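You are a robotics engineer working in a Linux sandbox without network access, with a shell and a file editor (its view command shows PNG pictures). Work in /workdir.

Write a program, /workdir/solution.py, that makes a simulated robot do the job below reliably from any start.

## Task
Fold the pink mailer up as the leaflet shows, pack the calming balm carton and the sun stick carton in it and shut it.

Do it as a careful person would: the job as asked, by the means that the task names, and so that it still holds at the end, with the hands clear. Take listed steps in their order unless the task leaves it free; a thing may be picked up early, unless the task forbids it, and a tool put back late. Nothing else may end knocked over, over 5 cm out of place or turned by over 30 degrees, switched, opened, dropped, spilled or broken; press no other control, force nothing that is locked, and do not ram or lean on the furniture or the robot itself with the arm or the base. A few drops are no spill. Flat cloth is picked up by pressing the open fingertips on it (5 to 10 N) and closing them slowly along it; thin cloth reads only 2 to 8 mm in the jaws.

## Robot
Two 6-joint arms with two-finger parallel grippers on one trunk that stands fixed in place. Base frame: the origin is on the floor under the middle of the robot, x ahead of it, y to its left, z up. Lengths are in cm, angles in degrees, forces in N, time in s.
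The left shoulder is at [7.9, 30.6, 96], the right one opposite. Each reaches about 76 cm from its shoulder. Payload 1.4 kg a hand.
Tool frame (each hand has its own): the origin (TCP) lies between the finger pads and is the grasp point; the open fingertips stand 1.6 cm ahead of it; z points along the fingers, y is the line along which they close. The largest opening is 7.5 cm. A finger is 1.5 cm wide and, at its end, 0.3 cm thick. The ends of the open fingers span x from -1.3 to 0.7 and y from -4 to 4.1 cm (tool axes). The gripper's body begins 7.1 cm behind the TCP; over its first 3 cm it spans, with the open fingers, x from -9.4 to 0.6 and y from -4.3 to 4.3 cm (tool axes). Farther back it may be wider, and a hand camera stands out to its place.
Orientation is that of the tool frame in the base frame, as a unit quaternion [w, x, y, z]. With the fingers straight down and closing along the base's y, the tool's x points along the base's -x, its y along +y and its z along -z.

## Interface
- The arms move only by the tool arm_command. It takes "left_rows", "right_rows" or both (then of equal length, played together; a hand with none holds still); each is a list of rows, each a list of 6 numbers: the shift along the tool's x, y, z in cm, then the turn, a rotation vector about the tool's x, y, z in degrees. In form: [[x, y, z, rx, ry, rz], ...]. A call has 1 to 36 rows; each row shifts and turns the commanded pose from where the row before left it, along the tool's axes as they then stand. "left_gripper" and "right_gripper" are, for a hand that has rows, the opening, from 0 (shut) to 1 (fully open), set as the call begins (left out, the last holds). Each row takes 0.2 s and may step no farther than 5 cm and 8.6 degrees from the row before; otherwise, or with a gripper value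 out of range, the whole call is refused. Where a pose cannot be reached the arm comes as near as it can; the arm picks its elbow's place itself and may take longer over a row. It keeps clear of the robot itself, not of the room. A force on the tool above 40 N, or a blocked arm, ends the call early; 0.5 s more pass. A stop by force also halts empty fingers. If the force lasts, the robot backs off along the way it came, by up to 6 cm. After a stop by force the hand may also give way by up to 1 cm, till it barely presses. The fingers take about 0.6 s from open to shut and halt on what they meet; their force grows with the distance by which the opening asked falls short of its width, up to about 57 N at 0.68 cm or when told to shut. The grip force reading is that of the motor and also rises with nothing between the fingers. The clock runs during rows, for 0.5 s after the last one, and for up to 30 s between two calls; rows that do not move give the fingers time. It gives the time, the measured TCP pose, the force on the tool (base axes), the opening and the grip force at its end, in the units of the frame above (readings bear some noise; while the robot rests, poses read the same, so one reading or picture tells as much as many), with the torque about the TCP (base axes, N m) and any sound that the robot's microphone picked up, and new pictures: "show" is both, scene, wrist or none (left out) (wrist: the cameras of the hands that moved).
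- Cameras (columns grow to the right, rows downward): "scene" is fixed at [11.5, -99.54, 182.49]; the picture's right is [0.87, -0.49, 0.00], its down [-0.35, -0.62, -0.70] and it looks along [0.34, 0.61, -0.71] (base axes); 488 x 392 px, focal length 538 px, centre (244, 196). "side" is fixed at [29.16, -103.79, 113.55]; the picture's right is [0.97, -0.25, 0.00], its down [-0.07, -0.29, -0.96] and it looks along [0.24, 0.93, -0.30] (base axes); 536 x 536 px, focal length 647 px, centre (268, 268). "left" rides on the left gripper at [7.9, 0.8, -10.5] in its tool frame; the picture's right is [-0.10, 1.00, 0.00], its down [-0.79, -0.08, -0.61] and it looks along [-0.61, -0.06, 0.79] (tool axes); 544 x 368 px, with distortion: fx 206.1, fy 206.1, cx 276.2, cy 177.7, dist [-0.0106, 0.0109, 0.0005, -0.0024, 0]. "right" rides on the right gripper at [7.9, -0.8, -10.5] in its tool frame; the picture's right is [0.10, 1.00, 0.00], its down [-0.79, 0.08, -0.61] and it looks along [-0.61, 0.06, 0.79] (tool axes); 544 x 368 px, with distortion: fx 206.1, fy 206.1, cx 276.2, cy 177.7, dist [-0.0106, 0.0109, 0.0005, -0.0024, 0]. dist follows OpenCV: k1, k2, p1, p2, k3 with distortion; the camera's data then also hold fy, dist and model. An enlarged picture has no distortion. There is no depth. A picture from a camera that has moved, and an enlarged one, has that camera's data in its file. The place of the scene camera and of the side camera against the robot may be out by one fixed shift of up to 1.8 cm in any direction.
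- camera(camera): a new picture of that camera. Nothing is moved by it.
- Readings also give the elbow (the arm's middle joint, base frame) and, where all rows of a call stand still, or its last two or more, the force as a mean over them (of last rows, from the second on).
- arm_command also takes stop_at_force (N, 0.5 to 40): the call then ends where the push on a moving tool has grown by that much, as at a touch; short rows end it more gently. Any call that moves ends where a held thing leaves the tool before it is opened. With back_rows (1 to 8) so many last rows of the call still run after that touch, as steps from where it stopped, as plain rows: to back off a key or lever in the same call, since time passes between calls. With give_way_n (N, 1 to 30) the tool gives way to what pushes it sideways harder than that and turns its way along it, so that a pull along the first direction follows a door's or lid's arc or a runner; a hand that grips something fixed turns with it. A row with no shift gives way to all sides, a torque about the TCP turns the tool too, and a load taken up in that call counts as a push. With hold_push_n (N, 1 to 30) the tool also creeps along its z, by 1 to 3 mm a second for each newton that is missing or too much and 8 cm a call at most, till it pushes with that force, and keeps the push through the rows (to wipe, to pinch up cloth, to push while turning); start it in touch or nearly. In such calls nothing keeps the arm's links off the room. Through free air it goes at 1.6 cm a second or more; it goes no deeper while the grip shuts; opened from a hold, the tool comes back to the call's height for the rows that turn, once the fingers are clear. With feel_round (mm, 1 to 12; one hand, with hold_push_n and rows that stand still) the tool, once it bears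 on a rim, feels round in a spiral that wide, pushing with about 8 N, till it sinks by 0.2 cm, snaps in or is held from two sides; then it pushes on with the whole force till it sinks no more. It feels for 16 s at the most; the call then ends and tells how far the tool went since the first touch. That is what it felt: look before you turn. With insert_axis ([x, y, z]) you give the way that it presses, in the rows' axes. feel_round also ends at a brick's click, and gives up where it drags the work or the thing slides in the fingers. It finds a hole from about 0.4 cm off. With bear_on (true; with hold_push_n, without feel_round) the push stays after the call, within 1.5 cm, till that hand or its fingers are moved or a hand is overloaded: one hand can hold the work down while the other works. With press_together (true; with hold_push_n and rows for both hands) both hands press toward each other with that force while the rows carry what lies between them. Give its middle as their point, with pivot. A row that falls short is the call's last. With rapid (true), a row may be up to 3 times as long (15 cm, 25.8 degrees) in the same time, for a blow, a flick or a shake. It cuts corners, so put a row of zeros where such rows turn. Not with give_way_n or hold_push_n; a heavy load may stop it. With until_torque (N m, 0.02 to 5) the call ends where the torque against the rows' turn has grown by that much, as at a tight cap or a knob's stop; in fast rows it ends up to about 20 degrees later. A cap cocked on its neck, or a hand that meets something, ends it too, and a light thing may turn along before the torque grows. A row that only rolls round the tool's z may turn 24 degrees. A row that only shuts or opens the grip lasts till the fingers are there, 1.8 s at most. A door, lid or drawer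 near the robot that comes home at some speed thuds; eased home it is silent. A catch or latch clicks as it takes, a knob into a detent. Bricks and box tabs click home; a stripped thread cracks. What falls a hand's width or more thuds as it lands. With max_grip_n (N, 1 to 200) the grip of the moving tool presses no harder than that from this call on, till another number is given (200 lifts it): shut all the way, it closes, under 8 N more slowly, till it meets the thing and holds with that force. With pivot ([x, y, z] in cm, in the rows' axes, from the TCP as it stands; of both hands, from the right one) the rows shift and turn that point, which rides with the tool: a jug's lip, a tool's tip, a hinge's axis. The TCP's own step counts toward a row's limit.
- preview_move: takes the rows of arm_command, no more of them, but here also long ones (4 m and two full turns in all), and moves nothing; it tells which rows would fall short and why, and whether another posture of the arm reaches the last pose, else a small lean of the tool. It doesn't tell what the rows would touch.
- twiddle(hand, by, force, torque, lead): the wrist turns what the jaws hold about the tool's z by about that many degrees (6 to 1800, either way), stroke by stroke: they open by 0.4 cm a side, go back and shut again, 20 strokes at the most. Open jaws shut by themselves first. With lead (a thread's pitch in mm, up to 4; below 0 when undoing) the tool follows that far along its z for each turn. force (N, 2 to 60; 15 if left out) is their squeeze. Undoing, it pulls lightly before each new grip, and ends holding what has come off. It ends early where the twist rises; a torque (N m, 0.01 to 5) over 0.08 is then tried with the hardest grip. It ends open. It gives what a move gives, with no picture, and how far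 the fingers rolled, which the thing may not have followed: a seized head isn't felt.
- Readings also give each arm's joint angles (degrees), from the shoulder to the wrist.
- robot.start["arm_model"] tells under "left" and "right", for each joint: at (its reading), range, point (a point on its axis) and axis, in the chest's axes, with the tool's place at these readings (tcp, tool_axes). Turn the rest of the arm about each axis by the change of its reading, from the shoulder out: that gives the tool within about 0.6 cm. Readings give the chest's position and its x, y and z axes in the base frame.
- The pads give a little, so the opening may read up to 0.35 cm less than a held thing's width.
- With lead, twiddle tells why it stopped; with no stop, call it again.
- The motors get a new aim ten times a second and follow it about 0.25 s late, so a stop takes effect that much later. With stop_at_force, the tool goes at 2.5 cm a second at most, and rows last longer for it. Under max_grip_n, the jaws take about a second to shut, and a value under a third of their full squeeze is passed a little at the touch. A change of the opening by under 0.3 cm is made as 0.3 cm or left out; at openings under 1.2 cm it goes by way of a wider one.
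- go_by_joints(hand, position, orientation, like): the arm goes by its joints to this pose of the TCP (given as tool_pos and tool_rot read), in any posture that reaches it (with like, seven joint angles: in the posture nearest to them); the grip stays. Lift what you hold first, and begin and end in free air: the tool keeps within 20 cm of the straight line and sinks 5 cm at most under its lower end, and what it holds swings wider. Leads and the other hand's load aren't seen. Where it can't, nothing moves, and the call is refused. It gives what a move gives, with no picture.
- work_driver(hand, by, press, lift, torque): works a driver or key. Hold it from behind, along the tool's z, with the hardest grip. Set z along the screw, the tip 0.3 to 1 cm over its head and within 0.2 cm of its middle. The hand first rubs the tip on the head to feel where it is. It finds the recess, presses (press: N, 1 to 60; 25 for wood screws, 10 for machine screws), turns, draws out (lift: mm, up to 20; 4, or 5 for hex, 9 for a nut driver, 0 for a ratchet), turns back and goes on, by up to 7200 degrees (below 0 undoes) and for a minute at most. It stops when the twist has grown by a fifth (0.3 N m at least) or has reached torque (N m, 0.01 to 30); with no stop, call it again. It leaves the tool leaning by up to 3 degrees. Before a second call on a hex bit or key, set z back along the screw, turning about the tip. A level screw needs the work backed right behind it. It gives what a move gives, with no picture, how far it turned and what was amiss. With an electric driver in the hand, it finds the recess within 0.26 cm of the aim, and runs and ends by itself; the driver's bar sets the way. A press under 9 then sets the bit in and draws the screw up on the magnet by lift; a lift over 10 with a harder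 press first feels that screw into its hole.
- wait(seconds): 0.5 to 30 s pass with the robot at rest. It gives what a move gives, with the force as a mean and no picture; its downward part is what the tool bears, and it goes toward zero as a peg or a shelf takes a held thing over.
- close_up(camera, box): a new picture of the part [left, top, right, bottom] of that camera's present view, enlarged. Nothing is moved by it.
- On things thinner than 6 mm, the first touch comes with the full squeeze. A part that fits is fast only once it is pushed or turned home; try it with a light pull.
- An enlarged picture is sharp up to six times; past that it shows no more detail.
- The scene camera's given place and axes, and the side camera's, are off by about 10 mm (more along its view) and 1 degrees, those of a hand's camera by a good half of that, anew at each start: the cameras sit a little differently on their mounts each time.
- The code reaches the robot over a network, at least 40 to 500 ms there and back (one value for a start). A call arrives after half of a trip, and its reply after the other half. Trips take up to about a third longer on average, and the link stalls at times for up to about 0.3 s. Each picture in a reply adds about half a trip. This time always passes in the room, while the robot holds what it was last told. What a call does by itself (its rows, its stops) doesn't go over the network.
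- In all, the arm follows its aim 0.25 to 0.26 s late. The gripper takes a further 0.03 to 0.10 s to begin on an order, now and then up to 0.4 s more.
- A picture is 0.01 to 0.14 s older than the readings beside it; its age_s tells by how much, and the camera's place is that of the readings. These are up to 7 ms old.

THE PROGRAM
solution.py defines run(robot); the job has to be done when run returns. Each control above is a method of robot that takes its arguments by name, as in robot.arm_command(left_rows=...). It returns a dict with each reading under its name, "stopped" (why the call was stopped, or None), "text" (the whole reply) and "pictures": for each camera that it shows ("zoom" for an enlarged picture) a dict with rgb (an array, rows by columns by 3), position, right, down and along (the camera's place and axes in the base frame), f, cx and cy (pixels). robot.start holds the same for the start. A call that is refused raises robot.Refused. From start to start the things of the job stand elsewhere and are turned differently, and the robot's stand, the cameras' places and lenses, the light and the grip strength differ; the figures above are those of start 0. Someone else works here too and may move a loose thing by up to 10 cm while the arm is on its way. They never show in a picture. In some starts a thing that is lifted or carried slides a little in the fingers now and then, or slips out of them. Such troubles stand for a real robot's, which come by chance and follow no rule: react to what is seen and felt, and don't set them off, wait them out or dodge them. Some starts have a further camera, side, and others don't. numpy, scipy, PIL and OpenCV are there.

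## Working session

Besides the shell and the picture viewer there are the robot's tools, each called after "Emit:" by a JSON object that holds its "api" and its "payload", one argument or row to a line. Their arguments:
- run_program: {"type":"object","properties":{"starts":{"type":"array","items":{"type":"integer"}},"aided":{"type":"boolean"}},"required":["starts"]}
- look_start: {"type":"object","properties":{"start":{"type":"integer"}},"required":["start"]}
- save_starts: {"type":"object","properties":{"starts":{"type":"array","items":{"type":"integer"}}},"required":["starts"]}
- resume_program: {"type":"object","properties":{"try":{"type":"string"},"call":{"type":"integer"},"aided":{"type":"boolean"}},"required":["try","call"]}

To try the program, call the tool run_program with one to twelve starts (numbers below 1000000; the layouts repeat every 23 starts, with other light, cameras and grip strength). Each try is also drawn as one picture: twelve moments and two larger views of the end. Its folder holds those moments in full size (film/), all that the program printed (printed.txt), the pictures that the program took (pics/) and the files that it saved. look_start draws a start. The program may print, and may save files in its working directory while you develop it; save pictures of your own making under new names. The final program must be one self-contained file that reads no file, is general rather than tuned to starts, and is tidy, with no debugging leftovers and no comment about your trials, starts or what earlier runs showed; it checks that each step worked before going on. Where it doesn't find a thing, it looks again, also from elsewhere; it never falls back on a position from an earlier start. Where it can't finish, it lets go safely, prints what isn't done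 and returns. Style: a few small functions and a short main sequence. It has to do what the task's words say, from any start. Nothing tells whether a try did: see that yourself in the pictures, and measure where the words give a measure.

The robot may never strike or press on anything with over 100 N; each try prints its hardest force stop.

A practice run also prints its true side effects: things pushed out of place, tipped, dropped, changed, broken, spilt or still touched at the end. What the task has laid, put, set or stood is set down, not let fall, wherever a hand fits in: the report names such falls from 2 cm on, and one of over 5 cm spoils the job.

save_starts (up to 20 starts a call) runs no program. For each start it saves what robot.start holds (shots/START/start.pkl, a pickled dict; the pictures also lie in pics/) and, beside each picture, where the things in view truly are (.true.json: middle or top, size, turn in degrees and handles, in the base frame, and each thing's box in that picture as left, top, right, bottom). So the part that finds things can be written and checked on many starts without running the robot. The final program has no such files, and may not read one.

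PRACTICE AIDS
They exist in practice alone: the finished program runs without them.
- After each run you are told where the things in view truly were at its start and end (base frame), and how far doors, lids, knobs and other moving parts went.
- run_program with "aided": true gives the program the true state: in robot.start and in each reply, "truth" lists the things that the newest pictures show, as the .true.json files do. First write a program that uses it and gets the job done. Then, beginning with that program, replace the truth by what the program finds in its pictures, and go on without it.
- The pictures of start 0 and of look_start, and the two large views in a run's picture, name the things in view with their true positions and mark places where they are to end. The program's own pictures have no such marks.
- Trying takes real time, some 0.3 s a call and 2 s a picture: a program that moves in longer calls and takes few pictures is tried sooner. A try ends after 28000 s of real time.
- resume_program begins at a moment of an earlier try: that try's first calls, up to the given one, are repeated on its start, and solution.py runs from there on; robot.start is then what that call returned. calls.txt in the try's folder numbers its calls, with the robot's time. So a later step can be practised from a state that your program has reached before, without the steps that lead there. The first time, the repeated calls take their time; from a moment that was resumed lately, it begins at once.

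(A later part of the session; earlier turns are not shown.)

```bash
cd /workdir; cat dev/steps.py
```

```text
# ---------------------------------------------------------------- finding things
STATIONS = ((27, 31), (40, 36), (15, 34))               # places to look from, in the room


def go_home(hands, station=STATIONS[0]):
    hands[0].cell.move({hand: [hand.above(3 * (hand.read()[0][2] < TABLE + 17)), hand.pose(*station, 19, frame=ROOM)]
                        for hand in hands}, grip=OPEN)
    for hand in hands:
        hand.settle()


def calibrate(cell):
    errors = []
    for station in STATIONS[::-1]:
        go_home(cell.hands, station)
        errors.append([hand.mount_error() for hand in cell.hands])
    for hand, error in zip(cell.hands, np.median(errors, 0)):
        hand.mount = error
    print(A(errors).reshape(3, 6))  #D


def find_mailer(cell):
    """Looks for the mailer near where it last was, and then all over the table."""
    areas = [(Mailer([45, 0, TABLE], np.eye(3), cell.mailer.angles if cell.mailer else ()), 22, np.arange(0, 360, 8))]
    if cell.mailer:
        areas.insert(0, (cell.mailer, 12, np.arange(-32, 33, 8)))
    for area, station in itertools.product(areas, STATIONS):
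        go_home(cell.hands, station)
        (seen, found), hand = max(((search(hand.view(), *area), hand) for hand in cell.hands),
                                  key=lambda pair: pair[0][1])
        if found > .6:
            hand.adopt(seen)
            return hand.other.look()
    raise Trouble('the mailer is not to be seen')


def spot_carton(hand, name):
    """Roughly where a carton lies."""
    cell = hand.cell
    for station in STATIONS:
        go_home(cell.hands, station)
        for look in (hand.view, hand.other.view, lambda: View(cell.robot.camera(camera='scene')['pictures']['scene'])):
            carton, miss = find_carton(look(), name)
            if miss < 2 and 15 < carton.origin[0] < 85 and abs(carton.origin[1]) < 65:
                return carton
    raise Trouble(f'the {name} carton is not to be seen')


# ---------------------------------------------------------------- handling the cartons
GRASP = .7                                              # height of the fingertips when they hold a carton


def best_grasp(hand, carton, pitches, leans):
    """Frame, lean and pitch of the least slanted grasp across the carton that the arm reaches well."""
    def cost(grasp):
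        frame, lean, pitch = grasp
        slack = min(hand.slack(*hand.pose(0, 0, z, lean, pitch, frame=frame)) for z in (GRASP, 7))
        turn = norm(vr(hand.aim[1].T @ frame.axes @ DOWN))
        return abs(pitch - pitches[0]) / 40 + abs(lean) / 8 + 3 * max(2 - slack, 0) + turn / 200
    frames = [Mailer(carton.origin, carton.axes @ Rz(a)) for a in (0, 180)]
    return min(itertools.product(frames, leans, pitches), key=cost)


def pick_up(hand, name, pitches, leans=(0,)):
    """Takes a carton by its long sides, looking again till it has lain still; gives the pitch of the hand."""
    carton = spot_carton(hand, name)
    for height in (11, 6, 6, 6, 6):
        frame, lean, pitch = best_grasp(hand, carton, pitches, leans)
        over = hand.pose(0, -height * sin(pitch), height, lean, pitch, frame=frame)
        if norm(vr(hand.aim[1].T @ over[1])) > 130:     # the shorter way round may pass the wrist's end stop
            go_home([hand])
        hand.move(over)
        view = hand.view()
        last, (carton, miss) = carton, find_carton(view, name)
        saw_carton(hand, name, view, carton, miss, lean, pitch)  #D
        if miss > 2:
            raise Trouble(f'the {name} carton is not where it was')
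        turned = abs(wrap(heading(carton.axes) - heading(last.axes), 180))
        if height < 7 and miss < .4 and norm(carton.origin - last.origin) < 1.5 and turned < 8:
            break
    frame = Mailer(carton.origin, frame.axes @ Rz(wrap(heading(carton.axes) - heading(frame.axes), 180)))
    at = [hand.pose(0, -.4 * sin(pitch), z, lean, pitch, frame=frame) for z in (3.5, GRASP)]
    hand.move(*at, step=1.5, stop_at_force=14)
    hand.move(at[1], grip=0, max_grip_n=18)
    hand.move(at[0], step=1.5)
    check_held(hand, name)
    return pitch


def check_held(hand, name):
    if abs(hand.width() - CARTONS[name][0]) > .6:
        raise Trouble(f'the {name} carton is not in the hand')


def park(hand, name):
    """Lays a carton aside, lengthwise to the robot, so that the blank has room."""
    pitch = pick_up(hand, name, (0, 10, 20, 30, 40, -10, -20, -30), (0, 8, -8, 16, -16))

    def at(ahead, z):
        return hand.pose(47, ahead, z, 0, pitch, frame=ROOM)
    ahead = max((44, 46, 42, 39, 36), key=lambda ahead: min(3, *(hand.slack(*at(ahead, z)) for z in (0, 8))))
    hand.move(at(ahead, 3), step=2)
    hand.move(at(ahead, GRASP + .1), step=1)
    check_held(hand, name)
    hand.move(hand.aim, hand.aim, grip=OPEN, max_grip_n=200)
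    hand.move(hand.above(3))
    go_home([hand])


# ---------------------------------------------------------------- placing the blank
def stroke(cell, shift, turn):
    """Shifts and turns the flat blank with a fingertip of each hand on it."""
    middle = cell.mailer.origin + cell.mailer.axes @ [0, 3, 0]
    more = 1.08 + 3 / np.hypot(norm(shift), 10.5 * np.radians(turn))     # the soft arms lag by 3 cm

    def at(hand, pitch, t, z, press=0):
        frame = Mailer(middle + t * more * shift, Rz(-90 + (t - .5) * more * turn))
        return hand.pose(10.5, 0, z, 22, pitch, push=(0, 0, -press), frame=frame)
    pitches = {hand: max((0, 8, -8, 16, -16, 24, 32, 40), key=lambda pitch: min(
        2, *(hand.slack(*at(hand, pitch, t, z)) for t in (0, 1) for z in (0, 8)))) for hand in cell.hands}

    def go(*places, **options):
        cell.move({hand: [at(hand, pitch, *place) for place in places] for hand, pitch in pitches.items()}, **options)
    go((0, 8), grip=0)
    for hand in cell.hands:
        hand.look()
    if norm(cell.mailer.origin + cell.mailer.axes @ [0, 3, 0] - middle) > 2.5:
        return
    go((0, 1), (0, .4, 7), *[(t, .4, 7) for t in (.25, .5, .75, 1)], (1, .8), (1, 8), step=1.5, turn=4)
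    cell.mailer = Mailer(middle + shift + Rz(turn) @ (cell.mailer.origin - middle), Rz(turn) @ cell.mailer.axes)
    cell.right.look()


def lay_sideways(cell):
    """Brings the blank before the robot with the lid to one side, clear of the leaflet while it turns."""
    for strokes in range(9):
        mailer = cell.mailer
        middle, turn = mailer.origin + mailer.axes @ [0, 3, 0], wrap(-heading(mailer.axes), 180)
        shift = A([40, 0, TABLE]) - Rz(turn) @ mailer.axes @ [0, 2, 0] - middle
        if max(norm(shift) / 1.5, abs(turn) / 3) < 1 + strokes / 12:
            return
        stroke(cell, shift * 11 / max(norm(shift), 11), np.clip(turn, -33, 33) * (middle[0] < 48))
    raise Trouble('the blank does not come along')


# ---------------------------------------------------------------- front and back wall
# The blank lies sideways here, so each hand has one of the two walls on its own side.
def front_and_lid_hands(cell):
    return cell.hands if cell.mailer.axes[1, 1] < 0 else cell.hands[::-1]


def pin(hand, x, y, lean, force):
    """Presses the blank onto the table with shut fingers."""
    z = .3 + .3 * sin(lean)
    hand.move(hand.pose(x, y, z + 7, lean), grip=0)
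    hand.look()
    hand.move(hand.pose(x, y, z + 2, lean), hand.pose(x, y, z + .2, lean), step=1.5)
    hand.press(lambda push: hand.pose(x, y, z, lean, push=push), force)


def peel(hand, name, crease, edge, y):
    """Raises a flat flap a little: the pad of one open finger presses on its edge and draws it up."""
    finger = (.05, -3.75, 1.85)

    def at(x, z, push=(0, 0, 0)):
        return hand.pose(x, y, z, 9, point=finger, push=push)
    for push in (12, 12, 13, 13, 14, 14):
        if hand.cell.mailer.angles[name] > 14:
            return
        hand.move(at(edge + 1, 7), at(edge + .8, 3), grip=OPEN)
        hand.look()
        hand.move(at(edge + .8, .5), at(edge + .8, -.1, (0, 0, -3)), at(edge, -.1, (-2, 0, -3)),
                  at(edge, -.1, (-push - 1, 0, -2)), step=.6)
        lead = 1.5
        for a in range(0, 51, 10):
            z = (edge - crease) * sin(a)
            hand.move(at(crease + (edge - crease) * cos(a), z + lead, (-push * cos(a), 0, -push * sin(a))), step=1)
            x, _, height = hand.where(finger)
            if VERB[0] > 2: peek(hand, 'peel%d' % a, finger, 'lead %.1f' % lead)  #D
            if np.hypot(x - crease, height) < edge - crease - 1.6:
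                break
            lead = np.clip(lead + .7 * (z - height), 0, 5)
        hand.move(at(edge, z + 1.5), step=2)
        hand.cell.bend({name: a / 2})
        see_flap(hand, name, edge)
    raise Trouble(f'the {name} flap does not come up')


def see_flap(hand, name, edge):
    """The angle of a flap, seen slantwise from outside."""
    hand.move(hand.pose(edge + 6, -1, 10, 30), grip=0)
    return hand.gauge({name: (0, 105)})[name]


def slide_under(hand, edge, y):
    hand.move(hand.pose(edge + 2, y, 1.5, 55))
    hand.move(hand.pose(edge + 1, y, .5, 55), hand.pose(edge - 1.2, y, .6, 55, push=(-1.5, 0, 0)), step=1.2)


def behind(angle, radius, gap):
    """The place just behind a flap that stands at this angle, from its crease."""
    return A([radius * cos(angle) + gap * sin(angle), 0, HALF + radius * sin(angle) - gap * cos(angle)])


def overbend(hand, angles, radius, limit, seconds):
    """Lays a wall over, far past upright, for it springs back by half."""
    def place(angle):
        push = np.interp(angle, (20, 90, 135, 150), (1, 3.5, 5, 12))
        return ([5.65, -2.5, 0] + behind(angle, radius, .3), (np.interp(angle, (90, 150), (55, 38)), 8, 0),
                TIP, (-push * sin(angle), 0, push * cos(angle)), 0)
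    passed = hand.trace([place(angle) for angle in angles], limit, tries=3)
    hand.cell.robot.wait(seconds=seconds)
    peek(hand, 'over', TIP, passed)  #D
    back = [place(angle) for angle in range(angles[max(passed - 1, 0)], 55, -10)]
    hand.move(*[hand.pose(*at, *facing) for at, facing, *_ in back], hand.pose(17, -2.5, 5, 55, 8), step=1.2)


def crease_front(cell):
    hand, helper = front_and_lid_hands(cell)
    pin(helper, 2.5, -2.5, 38, 28)
    peel(hand, 'front', 5.65, 11.85, -2.7)
    slide_under(hand, 11.85, -2.5)
    overbend(hand, (20, 40, 60, 80, 100, 118, 133), 4.7, 14, 1)
    cell.bend({'front': 72})
    angle = see_flap(hand, 'front', 11.85)
    cell.move({helper: [helper.above(1), helper.pose(8, -2, 12, 30)], hand: [hand.aim, hand.pose(17, -1, 13, 45)]})
    if angle < 55:
        raise Trouble('the front wall does not stay up')


def raise_tuck(cell):
    """Bends the tuck flap up, so that a finger gets under it and the lid."""
    helper, hand = front_and_lid_hands(cell)
    cell.move({hand: [hand.pose(31, -1, 10, 9)], helper: [helper.pose(-8, -1, 13, 42)]})
    pin(helper, -16.3, -1, 42, 28)
    peel(hand, 'tuck', 22.91, 28.55, -1)
    helper.move(helper.above(1), helper.pose(-14, -1, 12, 42), helper.pose(1, 1.5, 13, 22))


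def crease_back(cell):
    helper, hand = front_and_lid_hands(cell)
    pin(helper, 1.8, 1.5, 22, 22)
    if cell.mailer.angles['back'] < 45:
        slide_under(hand, 28.55, -1)
        hand.move(*[hand.pose(x, -2.5, z, 55, 8) for x, z in ((24, 1.4), (19.5, 2.2), (17, 6), (14, 7))], step=1.5)
    else:
        hand.move(hand.pose(27, -2.5, 9, 50, 8), hand.pose(20, -2.5, 5.6, 55, 8), grip=0)
    hand.move(*[hand.pose(x, -2.5, z, 55, 8, push=(-2, 0, 1.5)) for x, z in ((11, 5.6), (9, 4.4))], step=1.5)
    overbend(hand, (68, 84, 100, 112, 123, 133, 143, 150, 156, 160), 5.45, 31, 12)
    cell.move({helper: [helper.above(1), helper.pose(2.5, 1, 10, 22), helper.pose(16, -7, 16, 15)],
               hand: [hand.aim, hand.pose(24, -4, 6, 50), hand.pose(30, -8, 16, 15)]}, step=2)
    cell.bend({'back': 85, 'lid': -25, 'left back ear': -30, 'right back ear': -30})
    angles = helper.gauge({'back': (0, 105), 'lid': (-50, 20), 'tuck': (-10, 50),
                           'left back ear': (-60, 10), 'right back ear': (-60, 10)})
    allnow(cell)  #D
    if angles['back'] < 86:
        raise Trouble('the back wall does not stay up')


# ---------------------------------------------------------------- holding the box by its front wall
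BENCH = A([41., 0, TABLE])                              # where the box stands, its front to the robot
BESIDE = (19, -5, 12, 30, 12)                           # where a hand has a good view of its side
TCP = (0, 0, 0)


def on_front_wall(hand, mailer, x, lean, up=0, out=0, press=0):
    return hand.pose(x, -5.65 - out, 4.3 + up, lean, 0, 90, TCP, (0, 0, -press), mailer)


def check_card(hand):
    if not .1 < hand.width() < .7:
        print('   width', hand.width())  #D
        raise Trouble('the card is not in the hand')


def grip_wall(hand, way):
    hand.move(*way, step=1.5, grip=OPEN)
    hand.move(*[way[-1]] * 3, grip=0, max_grip_n=200)
    check_card(hand)


def bring_to_bench(hand, x, lean):
    """Grips the front wall and sets the box on its place, facing the robot."""
    cell = hand.cell
    start = cell.mailer
    out = min(3 / np.tan(np.radians(start.angles['front'])), 2.5)
    grip_wall(hand, [on_front_wall(hand, start, x, lean, up, out) for up in (8, 5, 0)])
    hand.move(on_front_wall(hand, start, x, lean), step=1.5)
    turn = wrap(-90 - heading(start.axes))
    way = [Mailer(start.origin + t * (BENCH - start.origin), Rz(t * turn) @ start.axes, start.angles)
           for t in np.linspace(0, 1, 7)]
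    cell.mailer = way[-1]
    hand.move(*[on_front_wall(hand, mailer, x, lean, 1.2) for mailer in way],
              on_front_wall(hand, cell.mailer, x, lean), step=1.5, turn=4)
    check_card(hand)


def let_go(hand):
    """Opens the hand and draws it back along its fingers."""
    p, R = hand.read()
    hand.move((p, R), grip=5)
    hand.move((p - 8 * R[:, 2], R), step=2)
    go_home([hand])


def face_robot(cell):
    hand = front_and_lid_hands(cell)[1]
    go_home([hand.other], STATIONS[1])
    hand.move(hand.pose(22, -8, 26, 10, 20), hand.pose(0, -9, 25, 0, 25),
              on_front_wall(hand, cell.mailer, 0, 30, 9, 1))
    hand.look('front')
    bring_to_bench(hand, 0, 30)
    let_go(hand)
    hand.look('front', 'back', 'lid')


def hold(hand):
    """Holds the box down by its front wall, from the hand's own side."""
    hand.move(hand.pose(*BESIDE), grip=0)
    hand.gauge({'front': (57, 93), 'lid': (-45, 30)})
    hand.move(hand.pose(14, -6, 14, 36, 5, 75), grip=OPEN)
    bring_to_bench(hand, 3, 47)
    hand.move(on_front_wall(hand, hand.cell.mailer, 3, 47, press=8), step=1)
    hand.cell.bend({'front': 90})
    peek(hand, 'held', TCP)  #D


def right_back_wall(hand):
    """Leaves the front wall to pull the back wall upright by its ear, and takes the front wall again."""
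    def on_ear(x, y, z, pitch=0):
        return hand.pose(x, y, z, 42, pitch, -90, TCP)
    mailer = hand.cell.mailer
    way = [on_front_wall(hand, mailer, 5, 49, 0, .5), on_front_wall(hand, mailer, 10, 47, 6, .5),
           hand.pose(19, -3, 14, 40, 5, 45), hand.pose(21, 2, 13, 40, 5, -45), on_ear(17, 8.2, 10)]
< truncated lines 337-444 >
        hand.move(*[hand.aim] * 10, grip=.98)
        pk(hand, 'eased')  #D
        if hand.squeeze() < 12 and hand.width() < 1.06:
            break
    return hand.width() < 1.16


def press_side(hand, force):
    """Bears on the doubled wall with the crossbar and rolls that inward, which drives the tabs home.
    Going on with open fingers seats them, or else breaks the top crease in for the next try."""
    def bearing(push, rock=0, inward=0):
        return astride(hand, 6.7, rock, -4, 48, CROSSBAR, A(push) - [inward, 0, 0])
    push = hand.press(bearing, force)
    pk(hand, 'pressed %.0f' % push)  #D
    for rock in (-4, -7):
        if not hand.cell.clicks:
            hand.move(bearing((0, 0, -push), rock), turn=2)
            pk(hand, 'rocked')  #D
    rock, force = (-4, 24) if hand.cell.clicks else (-8, 32)
    hand.move(*[bearing((0, 0, -.85 * push), rock)] * 3, grip=4.2, turn=3)
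    pk(hand, 'opened')  #D
    hand.press(lambda push: bearing(push, rock, 3), force, .85 * push)
    pk(hand, 'seated')  #D


def latch_side(hand):
    """Locks the tabs. They get home only when the ears lie low, that is, with the front and back wall upright."""
    cell = hand.cell
    hand.move(astride(hand, 3.2, y=-1, pitch=28), astride(hand, 3.2), grip=3, step=1)
    for force in (27, 30, 31, 31):
        pinch_side(hand)
        if cell.mailer.angles[hand.other.name + ' top'] < 80 and not cell.clicks:
            right_back_wall(hand.other)
        with contextlib.suppress(Trouble):
            press_side(hand, force)
        hand.move(astride(hand, 2.8), grip=3.2, step=1, turn=3)
        if cell.clicks:
            break
    hand.move(astride(hand, 5, y=0, pitch=40), astride(hand, 10, y=-4, pitch=30), hand.pose(12, -6, 18, 0, 28), grip=3)


def side_wall(hand, outer, top, inner):
    return {hand.name + ' outer': outer, hand.name + ' top': top, hand.name + ' inner': inner}


def close_side(hand):
    cell = hand.cell
    upright = dict.fromkeys(('front', 'back', hand.name + ' front ear', hand.name + ' back ear'), 90)
    locked, sprung = {**upright, **side_wall(hand, 90, 90, 90)}, side_wall(hand, 52, 40, 68)
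    hold(hand.other)
    if cell.mailer.angles[hand.name + ' inner'] < 30:
        fold_ears(hand)
    raise_side(hand)
    cell.bend(sprung)
    cell.clicks = 0
    roll_side(hand)
    latch_side(hand)
    let_go(hand.other)
    if not cell.clicks or hand.choose(locked, sprung) is sprung:
        raise Trouble('the side wall is not locked')
    go_home([hand])


# ---------------------------------------------------------------- packing
def put_in(hand, name):
    """Sets a carton down in the hand's own half of the box."""
    cell = hand.cell
    pitch = pick_up(hand, name, (25, 20, 30, 15))
    place = A([5 - CARTONS[name][0] / 2, 0, 0])

    def at(z, offset=0):
        return hand.pose(*(place - offset + [0, -.4 * sin(pitch), z]), 0, pitch)
    hand.move(at(3, A([-19, 2, 0])), at(9.5, A([-15, 2, 0])), at(9.5), step=2)
    check_held(hand, name)
    view = hand.view()
    carton, miss = find_carton(view, name, TABLE + hand.where()[2] - GRASP)
    saw_carton(hand, name, view, carton, miss, 0, pitch)  #D
    offset = np.zeros(3)
    if miss < .5:                                       # it may have slid along the fingers
        offset[1] = .6 * ((carton.origin - cell.mailer.origin) @ cell.mailer.axes[:, 1] - hand.where()[1] - .4 * sin(pitch))
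    print('   in hand', offset, miss, hand.width())  #D
    hand.look('lid', view=view)
    hand.move(at(9.5, offset), at(GRASP + .4, offset), step=1, stop_at_force=14)
    peek(hand, 'set')  #D
    check_held(hand, name)
    hand.move(hand.aim, hand.aim, grip=hand.width() + 1.1, max_grip_n=200)
    hand.move(at(11, offset), step=2)


def is_packed(hand, name):
    hand.move(hand.pose(3, -1, 12, 0, 22), grip=OPEN)
    view = hand.view()
    hand.look('lid', view=view)
    go_home([hand])
    pixels, mailer = carton_pixels(view, name), hand.cell.mailer
    if pixels is None:
        return False
    x, y, _ = (view.on_level(pixels.mean(0), TABLE + 2.2) - mailer.origin) @ mailer.axes
    print('   packed at', A([x, y]), len(pixels))  #D
    return abs(x) < 7.5 and abs(y) < 5.5


def pack(hand, name):
    if not is_packed(hand, name):
        put_in(hand, name)
        if not is_packed(hand, name):
            raise Trouble(f'the {name} carton is not in the mailer')


# ---------------------------------------------------------------- wings, tuck flap and lid
def see_lid(hand):
    """The angles of the lid and the tuck flap, seen from the side."""
    hand.move(hand.pose(20, -1, 17, 40, 10), grip=0)
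    angles = hand.gauge({'lid': (-50, 50), 'tuck': (0, 100)})
    return angles['lid'], angles['tuck']


def see_wings(hand):
    """The angles of the wings, seen from the front."""
    hand.move(hand.pose(16, -8, 22, 0, 25), hand.pose(0, -5, 20, 0, 28), grip=0)
    angles = hand.gauge({'lid': (-50, 30), 'left wing': (-9, 120), 'right wing': (-9, 120)})
    go_home([hand])
    return angles


def crease_tuck(hand):
    """Pinches the tuck flap by its corner and bends it over, leaving it spring enough to hold the lid."""
    def at(lid, tuck, away=0):
        place, into = outside('tuck', 5.7 + .75 * away, 26 + .65 * away, {'back': 90, 'lid': lid, 'tuck': tuck})
        return hand.pose(*(place + .6 * into), 49, np.clip(lid + tuck, 0, 84), -90, TCP)
    hold(hand.other)
    lid, tuck = see_lid(hand)
    hand.move(hand.pose(20, 4, 24, 49, 0, -60), *[at(lid, tuck, away) for away in (7, 3, 0)], grip=OPEN)
    hand.move(hand.aim, grip=0, max_grip_n=20)
    check_card(hand)
    hand.move(*[at(-29, angle) for angle in (*np.linspace(tuck, 113, 8), 113, 100, 85, 70)],
              at(-15, 60), at(0, 55), at(18, 52), at(18, 52), at(0, 55), turn=5)
    hand.move(hand.aim, hand.aim, grip=OPEN, max_grip_n=200)
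    hand.move(at(0, 55, 7), hand.pose(20, 0, 22, 49, 10, -60))
    if see_lid(hand)[1] < 40:
        raise Trouble('the tuck flap does not stay bent')
    go_home([hand])
    let_go(hand.other)


def start_wing(hand):
    """Pinches a wing and turns it about its crease, which leaves the lid where it is."""
    lid, wing = see_lid(hand)[0], hand.cell.mailer.angles[hand.name + ' wing']

    def at(angle, away=0, lid=0):
        mailer = hand.cell.mailer
        crease = mailer.origin + mailer.axes @ [7.72 * hand.side, 5.65 - 7 * sin(lid), 0]
        return hand.pose(3.5 + away, 0, 13.3 + away / 2, 58, 0, 90, TCP,
                         frame=Mailer(crease, mailer.axes @ Rz(-angle * hand.side)))
    hand.move(at(wing, 8, lid), at(wing, 4, lid), at(wing, 0, lid), at(wing), grip=OPEN)
    hand.move(hand.aim, grip=0, max_grip_n=20)
    peek(hand, 'pinched', TCP, hand.width())  #D
    check_card(hand)
    hand.move(*[at(angle) for angle in (*np.linspace(wing, 82, 6), 82, 65, 50)], turn=5)
    hand.move(hand.aim, hand.aim, grip=4, max_grip_n=200)
    hand.move(at(50, 4), at(45, 8))
    hand.cell.bend({hand.name + ' wing': 38})


def fold_wing(hand):
    """Swings a wing in with one open finger and pinches it flat on the lid, for it springs back by half."""
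    def place(x, y, z, push=(0, 0, 0), grip=OPEN):
        y -= 6 * sin(hand.cell.mailer.angles['lid'])
        return A([x, y, z]), (58, 0, -82), (.05, -grip / 2, 1.85), push, grip

    def pose(*at):
        at, facing, point, *_ = place(*at)
        return hand.pose(*at, *facing, point)
    see_lid(hand)
    hand.move(hand.pose(20, 4, 17, 55, 5, -60), pose(17, 5, 13.5), pose(13.5, 4.8, 12.6), grip=OPEN)
    hand.look('lid', hand.name + ' wing')
    gauged(hand, ('lid', hand.name + ' wing'))  #D
    hand.trace([place(11.3, 3.5, 12.6, (-.5, -.5, 0)), place(10.3, 2, 12.6, (-1.5, -1.3, 0)),
                place(9.2, 1.4, 12.6, (-2.5, -.7, 0)), place(7.8, 1.4, 12.6, (-2.5, 0, 0)),
                place(6.4, 2.1, 12.8, (-2.5, 1, 0)), place(5.3, 3, 12.8, (-2, 2, 0), 5),
                place(4.6, 4, 12.8, (-1, 1, 0), 3)], 16)
    hand.move(*[hand.aim] * 8, grip=0, max_grip_n=25)
    peek(hand, 'flat', TIP, hand.width())  #D
    hand.cell.bend({hand.name + ' wing': 95 if hand.width() > .5 else 20})
    hand.move(*[pose(x, y, 12.8, (0, 0, 0), 5) for x, y in ((5.3, 3), (6.4, 2.4), (8, 2.2), (10, 2.3), (14, 2.5))],
              pose(18, 2, 15), hand.pose(20, 0, 17, 50, 10, -45), step=1, grip=5, max_grip_n=200)


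def fold_wings(cell):
    for _ in range(5):
        angles = see_wings(cell.right)
        hand = min(cell.hands, key=lambda hand: angles[hand.name + ' wing'])
        if angles[hand.name + ' wing'] > 84:
            return
        hold(hand.other)
        if angles[hand.name + ' wing'] < 28:
            start_wing(hand)
        fold_wing(hand)
        go_home([hand])
        let_go(hand.other)
    raise Trouble('the wings do not stay in')


def see_top(hand):
    """The angle of the lid when it should be down, seen from the side."""
    hand.move(hand.pose(16, -2, 15, 30, 8), hand.pose(15, -1, 8, 45, 10), grip=0)
    return hand.gauge({'lid': (0, 90), 'tuck': (42, 90)})['lid']


def cup_lid(lid, tuck, radius, force, gap=0):
    """One fingertip on the tuck flap, this far from its crease, and the other on the lid or a gap behind it."""
    place, into = outside('tuck', 0, 22.91 + radius, {'back': 90, 'lid': lid, 'tuck': tuck})
    pitch = max(lid + tuck / 2 - 90, 10)
    grip = (radius * sin(tuck) + .3 - .3 * cos(tuck)) / cos(lid - pitch) + gap
    return place + .35 * into, (28, pitch, 90), (.05, grip / 2, 1.85), force * into, grip


def steer_tuck(hand):
    """Brings the lid down with one finger on it and one on the tuck flap, which so enters behind the front wall.
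    The lid has to lead at first, or the finger would slide up the flap."""
    def on_lid(lid, pitch, grip):
        place, into = outside('lid', 0, 22.91 - radius, {'back': 90, 'lid': lid})
        return place + .35 * into, (28, pitch, 90), (.05, -grip / 2, 1.85), 2 * into, grip
    (start, rest), radius = see_lid(hand), 4.1
    at, facing, point, into, grip = cup_lid(start, rest, radius, 1, 1.5)
    hand.move(hand.pose(16, 3, 25, 35, 12, 60), hand.pose(*(at - 2 * into + 2 * UP), *facing, point), grip=grip)
    hand.look('lid', 'tuck')
    hand.move(hand.pose(*(at - 1.5 * into), *facing, point))
    for leg in ([(start + turn, rest + turn / 2.8, turn / 25, 1.5) for turn in np.linspace(0, max(42 - start, 3), 4)],
                ((45, 77, 2, .8), (47, 89, 2.5, .4), (48, 99, 2.5, .1))):
        way = [cup_lid(lid, tuck, radius, *more) for lid, tuck, *more in leg]
        hand.trace(way, 16)
        lid, tuck, *_ = leg[-1]
        hand.cell.bend({'lid': lid, 'tuck': tuck})
        if hand.gauge({'lid': (lid - 30, lid + 12), 'tuck': (39, tuck + 18)})['tuck'] < (rest + tuck) / 2 - 4:
            raise Trouble('the finger is not on the tuck flap')
        crease = outside('tuck', 0, 22.91, hand.cell.mailer.angles)[0]
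        print('   radius', radius, norm((hand.where(way[-1][2]) - crease)[1:]))  #D
        radius = np.clip(norm((hand.where(way[-1][2]) - crease)[1:]), 2.2, 3.9)
    way = [cup_lid(lid, tuck, radius, 3) for lid, tuck in ((50, 111), (53, 120), (58, 123), (63, 121), (68, 116))]
    hand.trace(way + [on_lid(lid, pitch, way[-1][-1]) for lid, pitch in ((76, 20), (86, 2))], 16)


def shut_lid(cell):
    hand, backstop = cell.right, cell.left
    if norm(cell.mailer.origin - BENCH) > 3 or abs(wrap(heading(cell.mailer.axes) + 90)) > 10:
        hold(backstop)
        let_go(backstop)
    see_lid(backstop)
    way = [backstop.pose(17, 7, 8, 55), *[backstop.pose(x, 7.8, 2.5, 52, -3) for x in (13, 0)]]
    backstop.move(*way, backstop.pose(0, 5.6, 2.5, 52, -6), step=1.5)
    with contextlib.suppress(Trouble):
        steer_tuck(hand)
    hand.move(hand.above(2), step=1)
    peek(hand, 'off')  #D
    hand.move(hand.above(8), hand.pose(16, -2, 19, 30, 8), grip=OPEN)
    backstop.move(backstop.pose(0, 9, 2.5, 52, -3), backstop.pose(13, 8.5, 2.5, 52, -3), way[0], step=2)
    go_home([backstop])
    cell.bend({'lid': 90, 'tuck': 90})
    if see_top(hand) > 62:
        hand.move(hand.pose(12, -3, 15, 20, 10), hand.pose(0, -2.5, 14, 0, 10))
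        hand.move(hand.pose(0, -3.5, 7.5, 0, 10), step=1.5)
        hand.press(lambda push: hand.pose(0, -3.5, 6.7, 0, 10, push=push), 8)
        hand.move(hand.above(7), step=1.5)
    lid = see_top(hand)
    go_home([hand])
    allnow(cell)  #D
    if lid < 82:
        raise Trouble('the lid does not stay shut')


# ---------------------------------------------------------------- the job
def withdraw(cell):
    """Sets down a carton that is still held, lets go and takes the hands away."""
    for hand in cell.hands:
        with contextlib.suppress(Trouble, cell.robot.Refused):
            if 3 < hand.width() < 4.8 and hand.squeeze() > 4:
                hand.move(hand.above(GRASP - hand.where()[2]), step=1, stop_at_force=8)
    for hand in sorted(cell.hands, key=lambda hand: hand.force()[2]):
        with contextlib.suppress(Trouble, cell.robot.Refused):
            hand.move(hand.above(0), grip=max(hand.width(), 5.5), max_grip_n=200)
            hand.move(hand.above(7), step=2)
        with contextlib.suppress(Trouble, cell.robot.Refused):
            go_home([hand])


def attempt(cell, step, *arguments):
    """Does a step, and anew if it goes wrong; tells whether it has worked."""
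    if checkpoint(cell, step): return True  #D
    for tries in range(3):
        try:
            if tries:
                with contextlib.suppress(Trouble):
                    find_mailer(cell)
            step(*arguments)
            return True
        except (Trouble, cell.robot.Refused) as trouble:
            print(f'{step.__name__}: {trouble}')
            failed(cell, step, trouble)  #D
            withdraw(cell)
    return False


def run(robot):
    cell = Cell(robot)
    left, right = cell.hands
    job = [('checking the cameras', calibrate, cell),
           ('finding the mailer', find_mailer, cell),
           ('laying the calming balm aside', park, left, 'calming balm'),
           ('laying the sun stick aside', park, right, 'sun stick'),
           ('placing the blank', lay_sideways, cell),
           ('folding the front wall', crease_front, cell),
           ('lifting the lid', raise_tuck, cell),
           ('folding the back wall', crease_back, cell),
           ('turning the mailer round', face_robot, cell),
           ('folding the right side', close_side, right),
           ('folding the left side', close_side, left),
           ('packing the calming balm', pack, left, 'calming balm'),
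           ('packing the sun stick', pack, right, 'sun stick'),
           ('folding the tuck flap', crease_tuck, right),
           ('folding the wings', fold_wings, cell),
           ('shutting the lid', shut_lid, cell)]
    while job and attempt(cell, *job[0][1:]):
        job.pop(0)
    print('Not done: ' + ', '.join(what for what, *_ in job) if job else 'The mailer is packed and shut.')
```

```bash
cd /workdir; sed -n 330,450p dev/steps.py
```

```text
def right_back_wall(hand):
    """Leaves the front wall to pull the back wall upright by its ear, and takes the front wall again."""
    def on_ear(x, y, z, pitch=0):
        return hand.pose(x, y, z, 42, pitch, -90, TCP)
    mailer = hand.cell.mailer
    way = [on_front_wall(hand, mailer, 5, 49, 0, .5), on_front_wall(hand, mailer, 10, 47, 6, .5),
           hand.pose(19, -3, 14, 40, 5, 45), hand.pose(21, 2, 13, 40, 5, -45), on_ear(17, 8.2, 10)]
    hand.move(hand.above(0), grip=OPEN)
    grip_wall(hand, [*way[1:], on_ear(11.8, 8.2, 4.3), on_ear(11.6, 6.5, 4.3)])
    hand.move(on_ear(11.6, 5.4, 4, 5), step=.5, turn=2)
    hand.move(hand.above(0), grip=OPEN)
    grip_wall(hand, way[::-1])
    hand.move(on_front_wall(hand, mailer, 5, 49, press=8), step=.5, turn=2)
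    hand.cell.bend({'back': 90, hand.name + ' back ear': -12})


# ---------------------------------------------------------------- ears and side walls
def outside(name, x, y, angles):
    """The place just outside a panel at this point of the flat blank, and the way into the panel."""
    turn, shift = (part[NAMES.index(name)] for part in Mailer([0, 0, 0], np.eye(3), angles).frames())
    return turn @ [x, y, -.6] + shift, turn[:, 2]


def see_side(hand):
    ranges = {'back': (45, 100), 'lid': (-50, 20),
              hand.name + ' back ear': (-60, 110), hand.name + ' front ear': (-30, 110)}
    if hand.cell.mailer.angles[hand.name + ' outer']:
        ranges = {hand.name + ' outer': (0, 50), hand.name + ' top': (0, 70), **ranges}
    hand.move(hand.pose(*BESIDE), grip=0)
    return hand.gauge(ranges)


def fold_ear(hand, wall):
    """Swings an ear in and on, nearly against its wall, for it springs back by half."""
    end, angles = 1 if wall == 'back' else -1, hand.cell.mailer.angles

    def at(angle, radius=3.6, push=2., up=0):
        place, into = outside(f'right {wall} ear', 8.48 + radius, 8.4 * end, {**angles, f'right {wall} ear': angle})
        facing = (50, np.interp(angle, (0, 60), (0, 10)), -30) if wall == 'front' else [
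            np.interp(angle, (0, 60, 110, 160), k) for k in ((50, 45, 45, 36), (0, 45, 45, 40), (0, -50, -50, -58))]
        return hand.pose(*place[:2], max(place[2], 2.2) + up, *facing, push=push * into)
    start = np.clip(angles[f'{hand.name} {wall} ear'] - 25, -60, 0)
    hand.move(at(start + 15, 7.5, 0, 4), at(start, 6.3 if end > 0 else 4.8, 0), step=2)
    hand.move(*[at(angle) for angle in np.arange(start + 25, 91, 15)], step=1.5)
    peek(hand, 'e90')  #D
    hand.move(*[at(angle) for angle in range(105, 166, 12)], step=1.5)
    peek(hand, 'e160')  #D
    hand.move(*[at(angle, push=0) for angle in range(150, 59, -15)], at(60, 7, 0, 7), step=2)
    hand.cell.bend({f'{hand.name} {wall} ear': 85})


def fold_ears(hand):
    """An ear that is left standing out would jam the side flap."""
    for enough in (80, 80, 80, 80, 76, 72, 68):
        angles = see_side(hand)
        wall = next((wall for wall in ('back', 'front') if angles[f'{hand.name} {wall} ear'] < enough), None)
        if not wall:
            return
        fold_ear(hand, wall)
    raise Trouble('the ears do not stay in')


def raise_side(hand):
    """Gets a finger under the side flap while the other hand lifts the box, and sets the flap upright."""
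    holder, outer = hand.other, hand.name + ' outer'
    if hand.cell.mailer.angles[hand.name + ' inner'] > 30:
        return hand.move(*[hand.pose(x, -3.8, z, 55, 28, point=(.05, -3.7, 1.85))
                           for x, z in ((24, 6), (18, 2), (12, 3))], step=1.5, grip=7.4)
    hand.move(hand.pose(25, -3.8, 8, 55, 18), hand.pose(24, -3.8, 2, 55, 18), grip=0)
    down = holder.aim
    holder.move(on_front_wall(holder, hand.cell.mailer, 3, 55, 2.8), step=1, turn=3)
    peek(hand, 'lifted')  #D
    hand.move(hand.pose(23.5, -3.8, 1, 55, 18), hand.pose(19.5, -3.8, 1, 55, 18, push=(-1, 0, 0)), step=1.5)
    holder.move(down, step=1, turn=3)
    peek(hand, 'under')  #D
    hand.trace([([8.83, -1, 0] + behind(a, r, .45), (55, 28, 0), TIP, (-2 * sin(a), 0, 2 * cos(a)), 0)
                for a, r in ((20, 10.5), (45, 9), (70, 8), (90, 7.4))], 16)
    hand.cell.bend(side_wall(hand, 78, 6, 3))
    if hand.gauge({outer: (0, 90), hand.name + ' top': (0, 110)})[outer] < 50:
        raise Trouble('the side flap does not come up')


def roll_side(hand):
    """Rolls the inner wall over the ears with one finger, while the other keeps the outer wall upright."""
    def cup(angle, lean, grip):
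        at = A([8.83 - .69 * sin(angle / 2) - 4.5 * sin(angle) + .2 * cos(angle), -1,
                6.45 + .69 * cos(angle / 2) + 4.5 * cos(angle) + .2 * sin(angle)])
        return at, (lean, 28, 0), (.05, grip / 2, 1.85), (-2.5 * cos(angle), 0, -2.5 * sin(angle)), grip
    hand.trace([cup(*k) for k in ((28, 55, 7.4), (44, 52, 7.4), (60, 45, 7), (75, 38, 6.6), (90, 28, 6.2),
                                  (105, 20, 5.8), (120, 14, 5.3), (135, 10, 4.6), (150, 6, 3.7))], 16)


def astride(hand, z, rock=0, y=3, pitch=48, point=(0, 0, 1.85), push=(0, 0, 0)):
    """The fingers on both sides of the doubled wall, so slanted that the gripper's crossbar can bear on it."""
    mailer = hand.cell.mailer
    wall = Mailer(mailer.origin + mailer.axes @ [8.48 * hand.side, 0, 4], mailer.axes @ rv([0, rock * hand.side, 0]))
    return hand.pose(0, y, z - 4, 0, pitch, 0, point, push, wall)


def pinch_side(hand):
    """Shuts the fingers on the doubled wall. Rocking them then draws its tabs off the floor, where they jam."""
    for rock, squeeze in ((0, 12), (-8, 30), (-10, 30), (-12, 40), (-12, 40)):
        hand.move(astride(hand, 2.6, rock), grip=3.2, step=1, max_grip_n=200)
        hand.move(*[hand.aim] * 5, grip=0, max_grip_n=squeeze)
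        hand.move(astride(hand, 3.4, -rock / 3), astride(hand, 3.2), step=1, turn=2)
        pk(hand, 'pinched')  #D
        if hand.width() < 1.1 and ease_pinch(hand):
            return
    raise Trouble('the side wall does not close up')


def ease_pinch(hand):
    """Grips anew, just firmly enough to keep the tabs over their slots; tells whether the wall is still closed up."""
    for _ in range(4):
        hand.move(*[astride(hand, 2.1)] * 2, step=.5, grip=2.2, max_grip_n=200)
        hand.move(*[hand.aim] * 10, grip=.98)
        pk(hand, 'eased')  #D
        if hand.squeeze() < 12 and hand.width() < 1.06:
            break
    return hand.width() < 1.16
```

```bash
cd /workdir; cat dev/head.py dev/arm.py
```

```text
import contextlib
import itertools
import re

import cv2
import numpy as np
from numpy.linalg import norm
from scipy.optimize import least_squares
from scipy.spatial.transform import Rotation

A = np.array
TABLE = 74.
UP = A([0, 0, 1.])


def sin(a):
    return np.sin(np.radians(a))


def cos(a):
    return np.cos(np.radians(a))


def rv(vector):
    """Rotation matrix of a rotation vector in degrees."""
    return Rotation.from_rotvec(np.radians(vector)).as_matrix()


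def vr(matrix):
    return np.degrees(Rotation.from_matrix(matrix).as_rotvec())


def Rz(a):
    return rv([0, 0, a])


def heading(axes):
    return np.degrees(np.arctan2(axes[1, 0], axes[0, 0]))


def angle_about(axis, a, b):
    return np.degrees(np.arctan2(np.cross(a, b) @ axis, a @ b))


def wrap(a, period=360):
    return (a + period / 2) % period - period / 2


class Trouble(Exception):
    """A step that did not work."""




# ---------------------------------------------------------------- the hands
TIP = A([.05, 0, 1.85])                                 # end of the shut fingers, tool axes
CAMERA = A([10.3, 0, -11.4])                            # outer edge of the hand's camera, tool axes
CROSSBAR = (.6, 0, -7.1)                                # edge of the gripper's body, tool axes
OPEN = 7.5
DOWN = A([[0, -1, 0], [-1, 0, 0], [0, 0, -1.]])         # fingers down, camera toward the robot
STIFFNESS = (75, 75, 75, 10, 10, 10)                    # N m / rad, from the shoulder to the wrist
ROOM = Mailer([0, 0, TABLE], Rz(-90))                   # x to the robot's right, y ahead


class Cell:
    """The robot, its last readings and what is known of the mailer."""

    def __init__(self, robot):
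        self.robot, self.reading, self.mailer, self.clicks = robot, robot.start, None, 0
        self.hands = self.left, self.right = Hand(self, 'left'), Hand(self, 'right')

    def frame(self):
        """The mailer's axes, turned by quarters till y points away from the robot."""
        quarters = round(wrap(-90 - heading(self.mailer.axes)) / 90)
        return Mailer(self.mailer.origin, self.mailer.axes @ Rz(90 * quarters))

    def bend(self, angles):
        self.mailer = self.mailer.bent(angles)

    def move(self, ways, grip=None, step=3., turn=7., misses=25, **options):
        """Takes hands through equally long lists of poses; poses just out of reach are passed by."""
        ways = fill_in(ways, step, turn)
        if grip is not None:
            options.update({hand.name + '_gripper': grip / OPEN for hand in ways})
        while any(ways.values()):
            filled = fill_in(ways, step, turn)
            rows = {hand.name + '_rows': hand.rows(way[:36]) for hand, way in filled.items()}
            self.reading = self.robot.arm_command(**rows, **options)
            self.clicks += ''.join(re.findall('heard.*', self.reading['text'])).count('click')
            stopped = self.reading['stopped'] or ''
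            short = (re.search(r'out of reach.*?row (\d+)', self.reading['text'])
                     or re.search(r'row (\d+).*held thing left', stopped))
            done = int(short[1]) if short else 36
            if short or stopped:
                for hand in self.hands if stopped else ways:
                    loaded = not stopped and norm(hand.force()) > 12          # it then stands well off its aim
                    hand.aim = filled[hand][done - 1] if loaded else hand.read()
                misses -= 1
                if not short or not misses:
                    raise Trouble(stopped or 'a pose is out of reach')
            ways = {hand: way[max(done - len(filled[hand]) + len(way), 1):] for hand, way in ways.items()}


def fill_in(ways, step, turn):
    """The same ways in steps no longer than these, the hands keeping time with each other."""
    filled, last = {hand: [] for hand in ways}, [hand.aim for hand in ways]
    for goals in zip(*ways.values()):
        legs = [(q - p, vr(R.T @ S)) for (p, R), (q, S) in zip(last, goals)]
        count = int(max(max(norm(shift) / step, norm(twist) / turn) for shift, twist in legs)) + 1
        for hand, (p, R), (shift, twist) in zip(ways, last, legs):
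            filled[hand] += [(p + t * shift, R @ rv(t * twist)) for t in np.arange(1, count + 1) / count]
        last = goals
    return filled


class Hand:
    """Places are given for the right hand; the left hand mirrors them."""

    def __init__(self, cell, name):
        self.cell, self.name, self.side = cell, name, 1 if name == 'right' else -1
        self.aim = self.read()
        self.mount, self.skew, self.lift = np.zeros(3), np.eye(3), 0.     # errors of camera and readings
        self.verticals = []                                               # as read and as seen, tool axes

    @property
    def other(self):
        return self.cell.left if self.side > 0 else self.cell.right

    def read(self):
        w, *xyz = self.cell.reading[self.name + '_tool_rot']
        return A(self.cell.reading[self.name + '_tool_pos'], float), Rotation.from_quat([*xyz, w]).as_matrix()

    def width(self):
        return self.cell.reading[self.name + '_grip_width']

    def squeeze(self):
        return self.cell.reading[self.name + '_finger_force']

    def force(self):
        return A(self.cell.reading[self.name + '_ft_force'])

    def true(self):
        """The tool's pose, corrected by what the camera has shown."""
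        p, R = self.read()
        return p + R @ TIP + self.lift * UP - R @ self.skew @ TIP, R @ self.skew

    def where(self, point=TIP):
        (p, R), frame = self.true(), self.cell.frame()
        return (p + R @ (A(point) * [1, self.side, 1]) - frame.origin) @ frame.axes * [self.side, 1, 1]

    def joints(self, p, R):
        """A point on each joint's axis and its direction, with the tool at this pose."""
        hub = A([6, -30 * self.side, 96.])
        wrist = p - R @ [4.4, 0, 16.6]
        out = (wrist - hub) * [1, 1, 0] / norm((wrist - hub)[:2])
        across = np.cross(UP, out)
        link = R[:, 2] - across * (across @ R[:, 2])
        link /= norm(link)
        shoulder, forearm_end = hub + 2 * out, wrist - 7.4 * link
        span = forearm_end - shoulder
        bend = np.arccos(np.clip((span @ span + 26.4 ** 2 - 25.2 ** 2) / (2 * 26.4 * norm(span)), -1, 1))
        elbow = shoulder + 26.4 * rv(-np.degrees(bend) * across) @ span / norm(span)
        return [(hub, UP), (shoulder, across), (elbow, across), (forearm_end, across),
                (wrist, np.cross(across, link)), (wrist, R[:, 2])]

    def slack(self, p, R):
        """How far a pose lies within the arm's reach, its joints' ranges and the room before the robot."""
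        _, (shoulder, across), (elbow, _), (forearm_end, _), (wrist, bend_axis), _ = self.joints(p, R)
        flex = angle_about(across, forearm_end - elbow, wrist - forearm_end) - 13.76
        roll, camera = angle_about(R[:, 2], bend_axis, R[:, 0]), p + R @ CAMERA
        return min(51.6 - norm(forearm_end - shoulder), (88 - abs(flex)) / 4, (118 - abs(roll)) / 4,
                   max(camera[0] - 22, camera[2] - 92))

    def pose(self, x, y, z, lean=0, pitch=0, spin=0, point=TIP, push=(0, 0, 0), frame=None):
        """The aim that puts a point of the fingers at this place, pushing there with this force.
        The hand leans to its own side by lean and toward the robot by pitch."""
        frame = frame or self.cell.frame()
        axes, point = frame.axes * [self.side, 1, 1], A(point) * [1, self.side, 1]
        R = axes @ rv([pitch, 0, 0]) @ rv([0, lean, 0]) @ Rz(spin) @ DOWN * [1, self.side, 1]
        tip = frame.origin + axes @ [x, y, z] - self.lift * UP + R @ (TIP - point)
        R = R @ self.skew.T
        shift, twist = np.zeros(3), np.zeros(3)
        for (on, axis), k in zip(self.joints(tip - R @ TIP, R), STIFFNESS):
            give = axis @ np.cross(tip + R @ (point - TIP) - on, axes @ push) / 100 / k
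            shift, twist = shift + give * np.cross(axis, tip - on), twist + give * axis
        R = rv(np.degrees(twist)) @ R
        return tip + shift - R @ TIP, R

    def above(self, height):
        p, R = self.read()
        return p + height * UP, R

    def rows(self, way):
        starts, self.aim = [self.aim, *way], way[-1]
        return [[float(v) for v in (*R.T @ (q - p), *vr(R.T @ S))] for (p, R), (q, S) in zip(starts, way)]

    def move(self, *way, **options):
        self.cell.move({self: way}, **options)

    def settle(self):
        """Commands the aim outright where the hand is off it, as it is after a move that was cut short."""
        (p, R), (q, S) = self.aim, self.read()
        if norm(q - p) > .6 or norm(vr(R.T @ S)) > 1.3:
            print('   astray', self.name, q - p, vr(R.T @ S))  #D
            self.cell.reading = self.cell.robot.go_by_joints(
                hand=self.name, position=p.tolist(), like=self.cell.reading[self.name + '_joint angles'],
                orientation=np.roll(Rotation.from_matrix(R).as_quat(), 1).tolist())

    def press(self, pose, force, push=0):
        """Pushes down till this force is felt; pose gives the aim for a push."""
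        felt = self.force()[2] if push else 0
        for _ in range(8):
            push += np.clip((force - felt) / 1.8, -6, 6)
            self.move(pose((0, 0, -push)), step=.7, misses=3)
            felt = self.force()[2]
            if abs(felt - force) < 3:
                break
        if VERB[0] or abs(felt - force) > 3: print('   press', round(push), round(felt))  #D
        return push

    def trace(self, way, limit, tries=2):
        """Goes through places (arguments of pose, and a grip), making up for what the soft arm lags.
        Ends where the push grows beyond the limit, and tells how many places it has passed."""
        lead = np.zeros(3)
        for passed, (at, facing, point, push, grip) in enumerate(way):
            for _ in range(tries):
                self.move(self.pose(*(at + lead), *facing, point, push), step=1.5, grip=grip)
                if norm(self.force()) > limit:
                    return passed
                lag = at - self.where(point) + .08 * A(push)
                lead += .7 * lag
                lead *= 3.5 / max(norm(lead), 3.5)
                if norm(lag) < .5:
                    break
            traced(self, passed, way, lead)  #D
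        return len(way)

    def view(self):
        """A picture from the hand's camera, with the camera where it truly is."""
        view = View(self.cell.robot.camera(camera=self.name)['pictures'][self.name])
        (p, R), (q, S) = self.read(), self.true()
        view.eye = q + S @ R.T @ (view.eye + self.mount @ view.axes - p)
        view.axes = view.axes @ R @ S.T
        return view

    def mount_error(self):
        """The camera's true place on the hand follows from where it sees the open fingertips."""
        view, (p, R), half = self.view(), self.true(), self.width() / 2 + .15
        tips = p + A([[.65, -half, 1.6], [.65, half, 1.6]]) @ R.T
        pixels = fingertips(view, view.project(tips))
        return np.zeros(3) if pixels is None else view.axes @ (eye_from_tips(view, tips, pixels) - view.eye)

    def adopt(self, seen):
        """Takes the mailer as seen; any tilt or height of it is an error of this hand's readings."""
        (p, R), read = self.true(), self.read()[1]
        self.verticals.append((read.T @ UP, R.T @ seen.axes[:, 2]))
        pairs = A([*zip(np.eye(3), np.eye(3)), *self.verticals[-40:]])
        weights = [.02] * 3 + [1] * (len(pairs) - 4) + [300]
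        self.skew = Rotation.align_vectors(pairs[:, 0], pairs[:, 1], weights)[0].as_matrix()
        tip, level = p + R @ TIP, read @ self.skew @ R.T
        origin = tip + level @ (seen.origin - tip)
        self.lift += TABLE - origin[2]
        self.cell.mailer = Mailer([*origin[:2], TABLE], Rz(heading(level @ seen.axes)), seen.angles)

    def look(self, *free, view=None):
        """Sees where the mailer lies now, and how these creases stand."""
        view = view or self.view()
        seen, found = locate(view, self.cell.mailer, free)
        if found < .6:
            elsewhere = search(view, self.cell.mailer, 12, np.arange(-24, 25, 8))
            seen, found = elsewhere if elsewhere[1] > max(found + .1, .6) else (seen, found)
        looked(self, view, seen, found)  #D
        if found < .4:
            raise Trouble('the mailer is not to be seen')
        self.adopt(seen)

    def gauge(self, ranges):
        """The angles of creases, each of which may be anywhere in its range."""
        view = self.view()
        for _ in range(2):
            seen = locate(view, self.cell.mailer)[0]
            for name, (low, high) in ranges.items():
                seen = max((seen.bent({name: a}) for a in np.arange(low, high + 1, 3.)),
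                           key=lambda mailer: agreement(view, mailer))
            self.cell.bend(seen.angles)
        self.look(*ranges, view=view)
        gauged(self, ranges)  #D
        return self.cell.mailer.angles

    def choose(self, *shapes):
        """Which of these sets of angles the mailer has."""
        view = self.view()
        scores = [agreement(view, locate(view, self.cell.mailer.bent(shape))[0]) for shape in shapes]
        print('   choose', A(scores))  #D
        self.cell.bend(shapes[np.argmax(scores)])
        self.look(view=view)
        return shapes[np.argmax(scores)]
```

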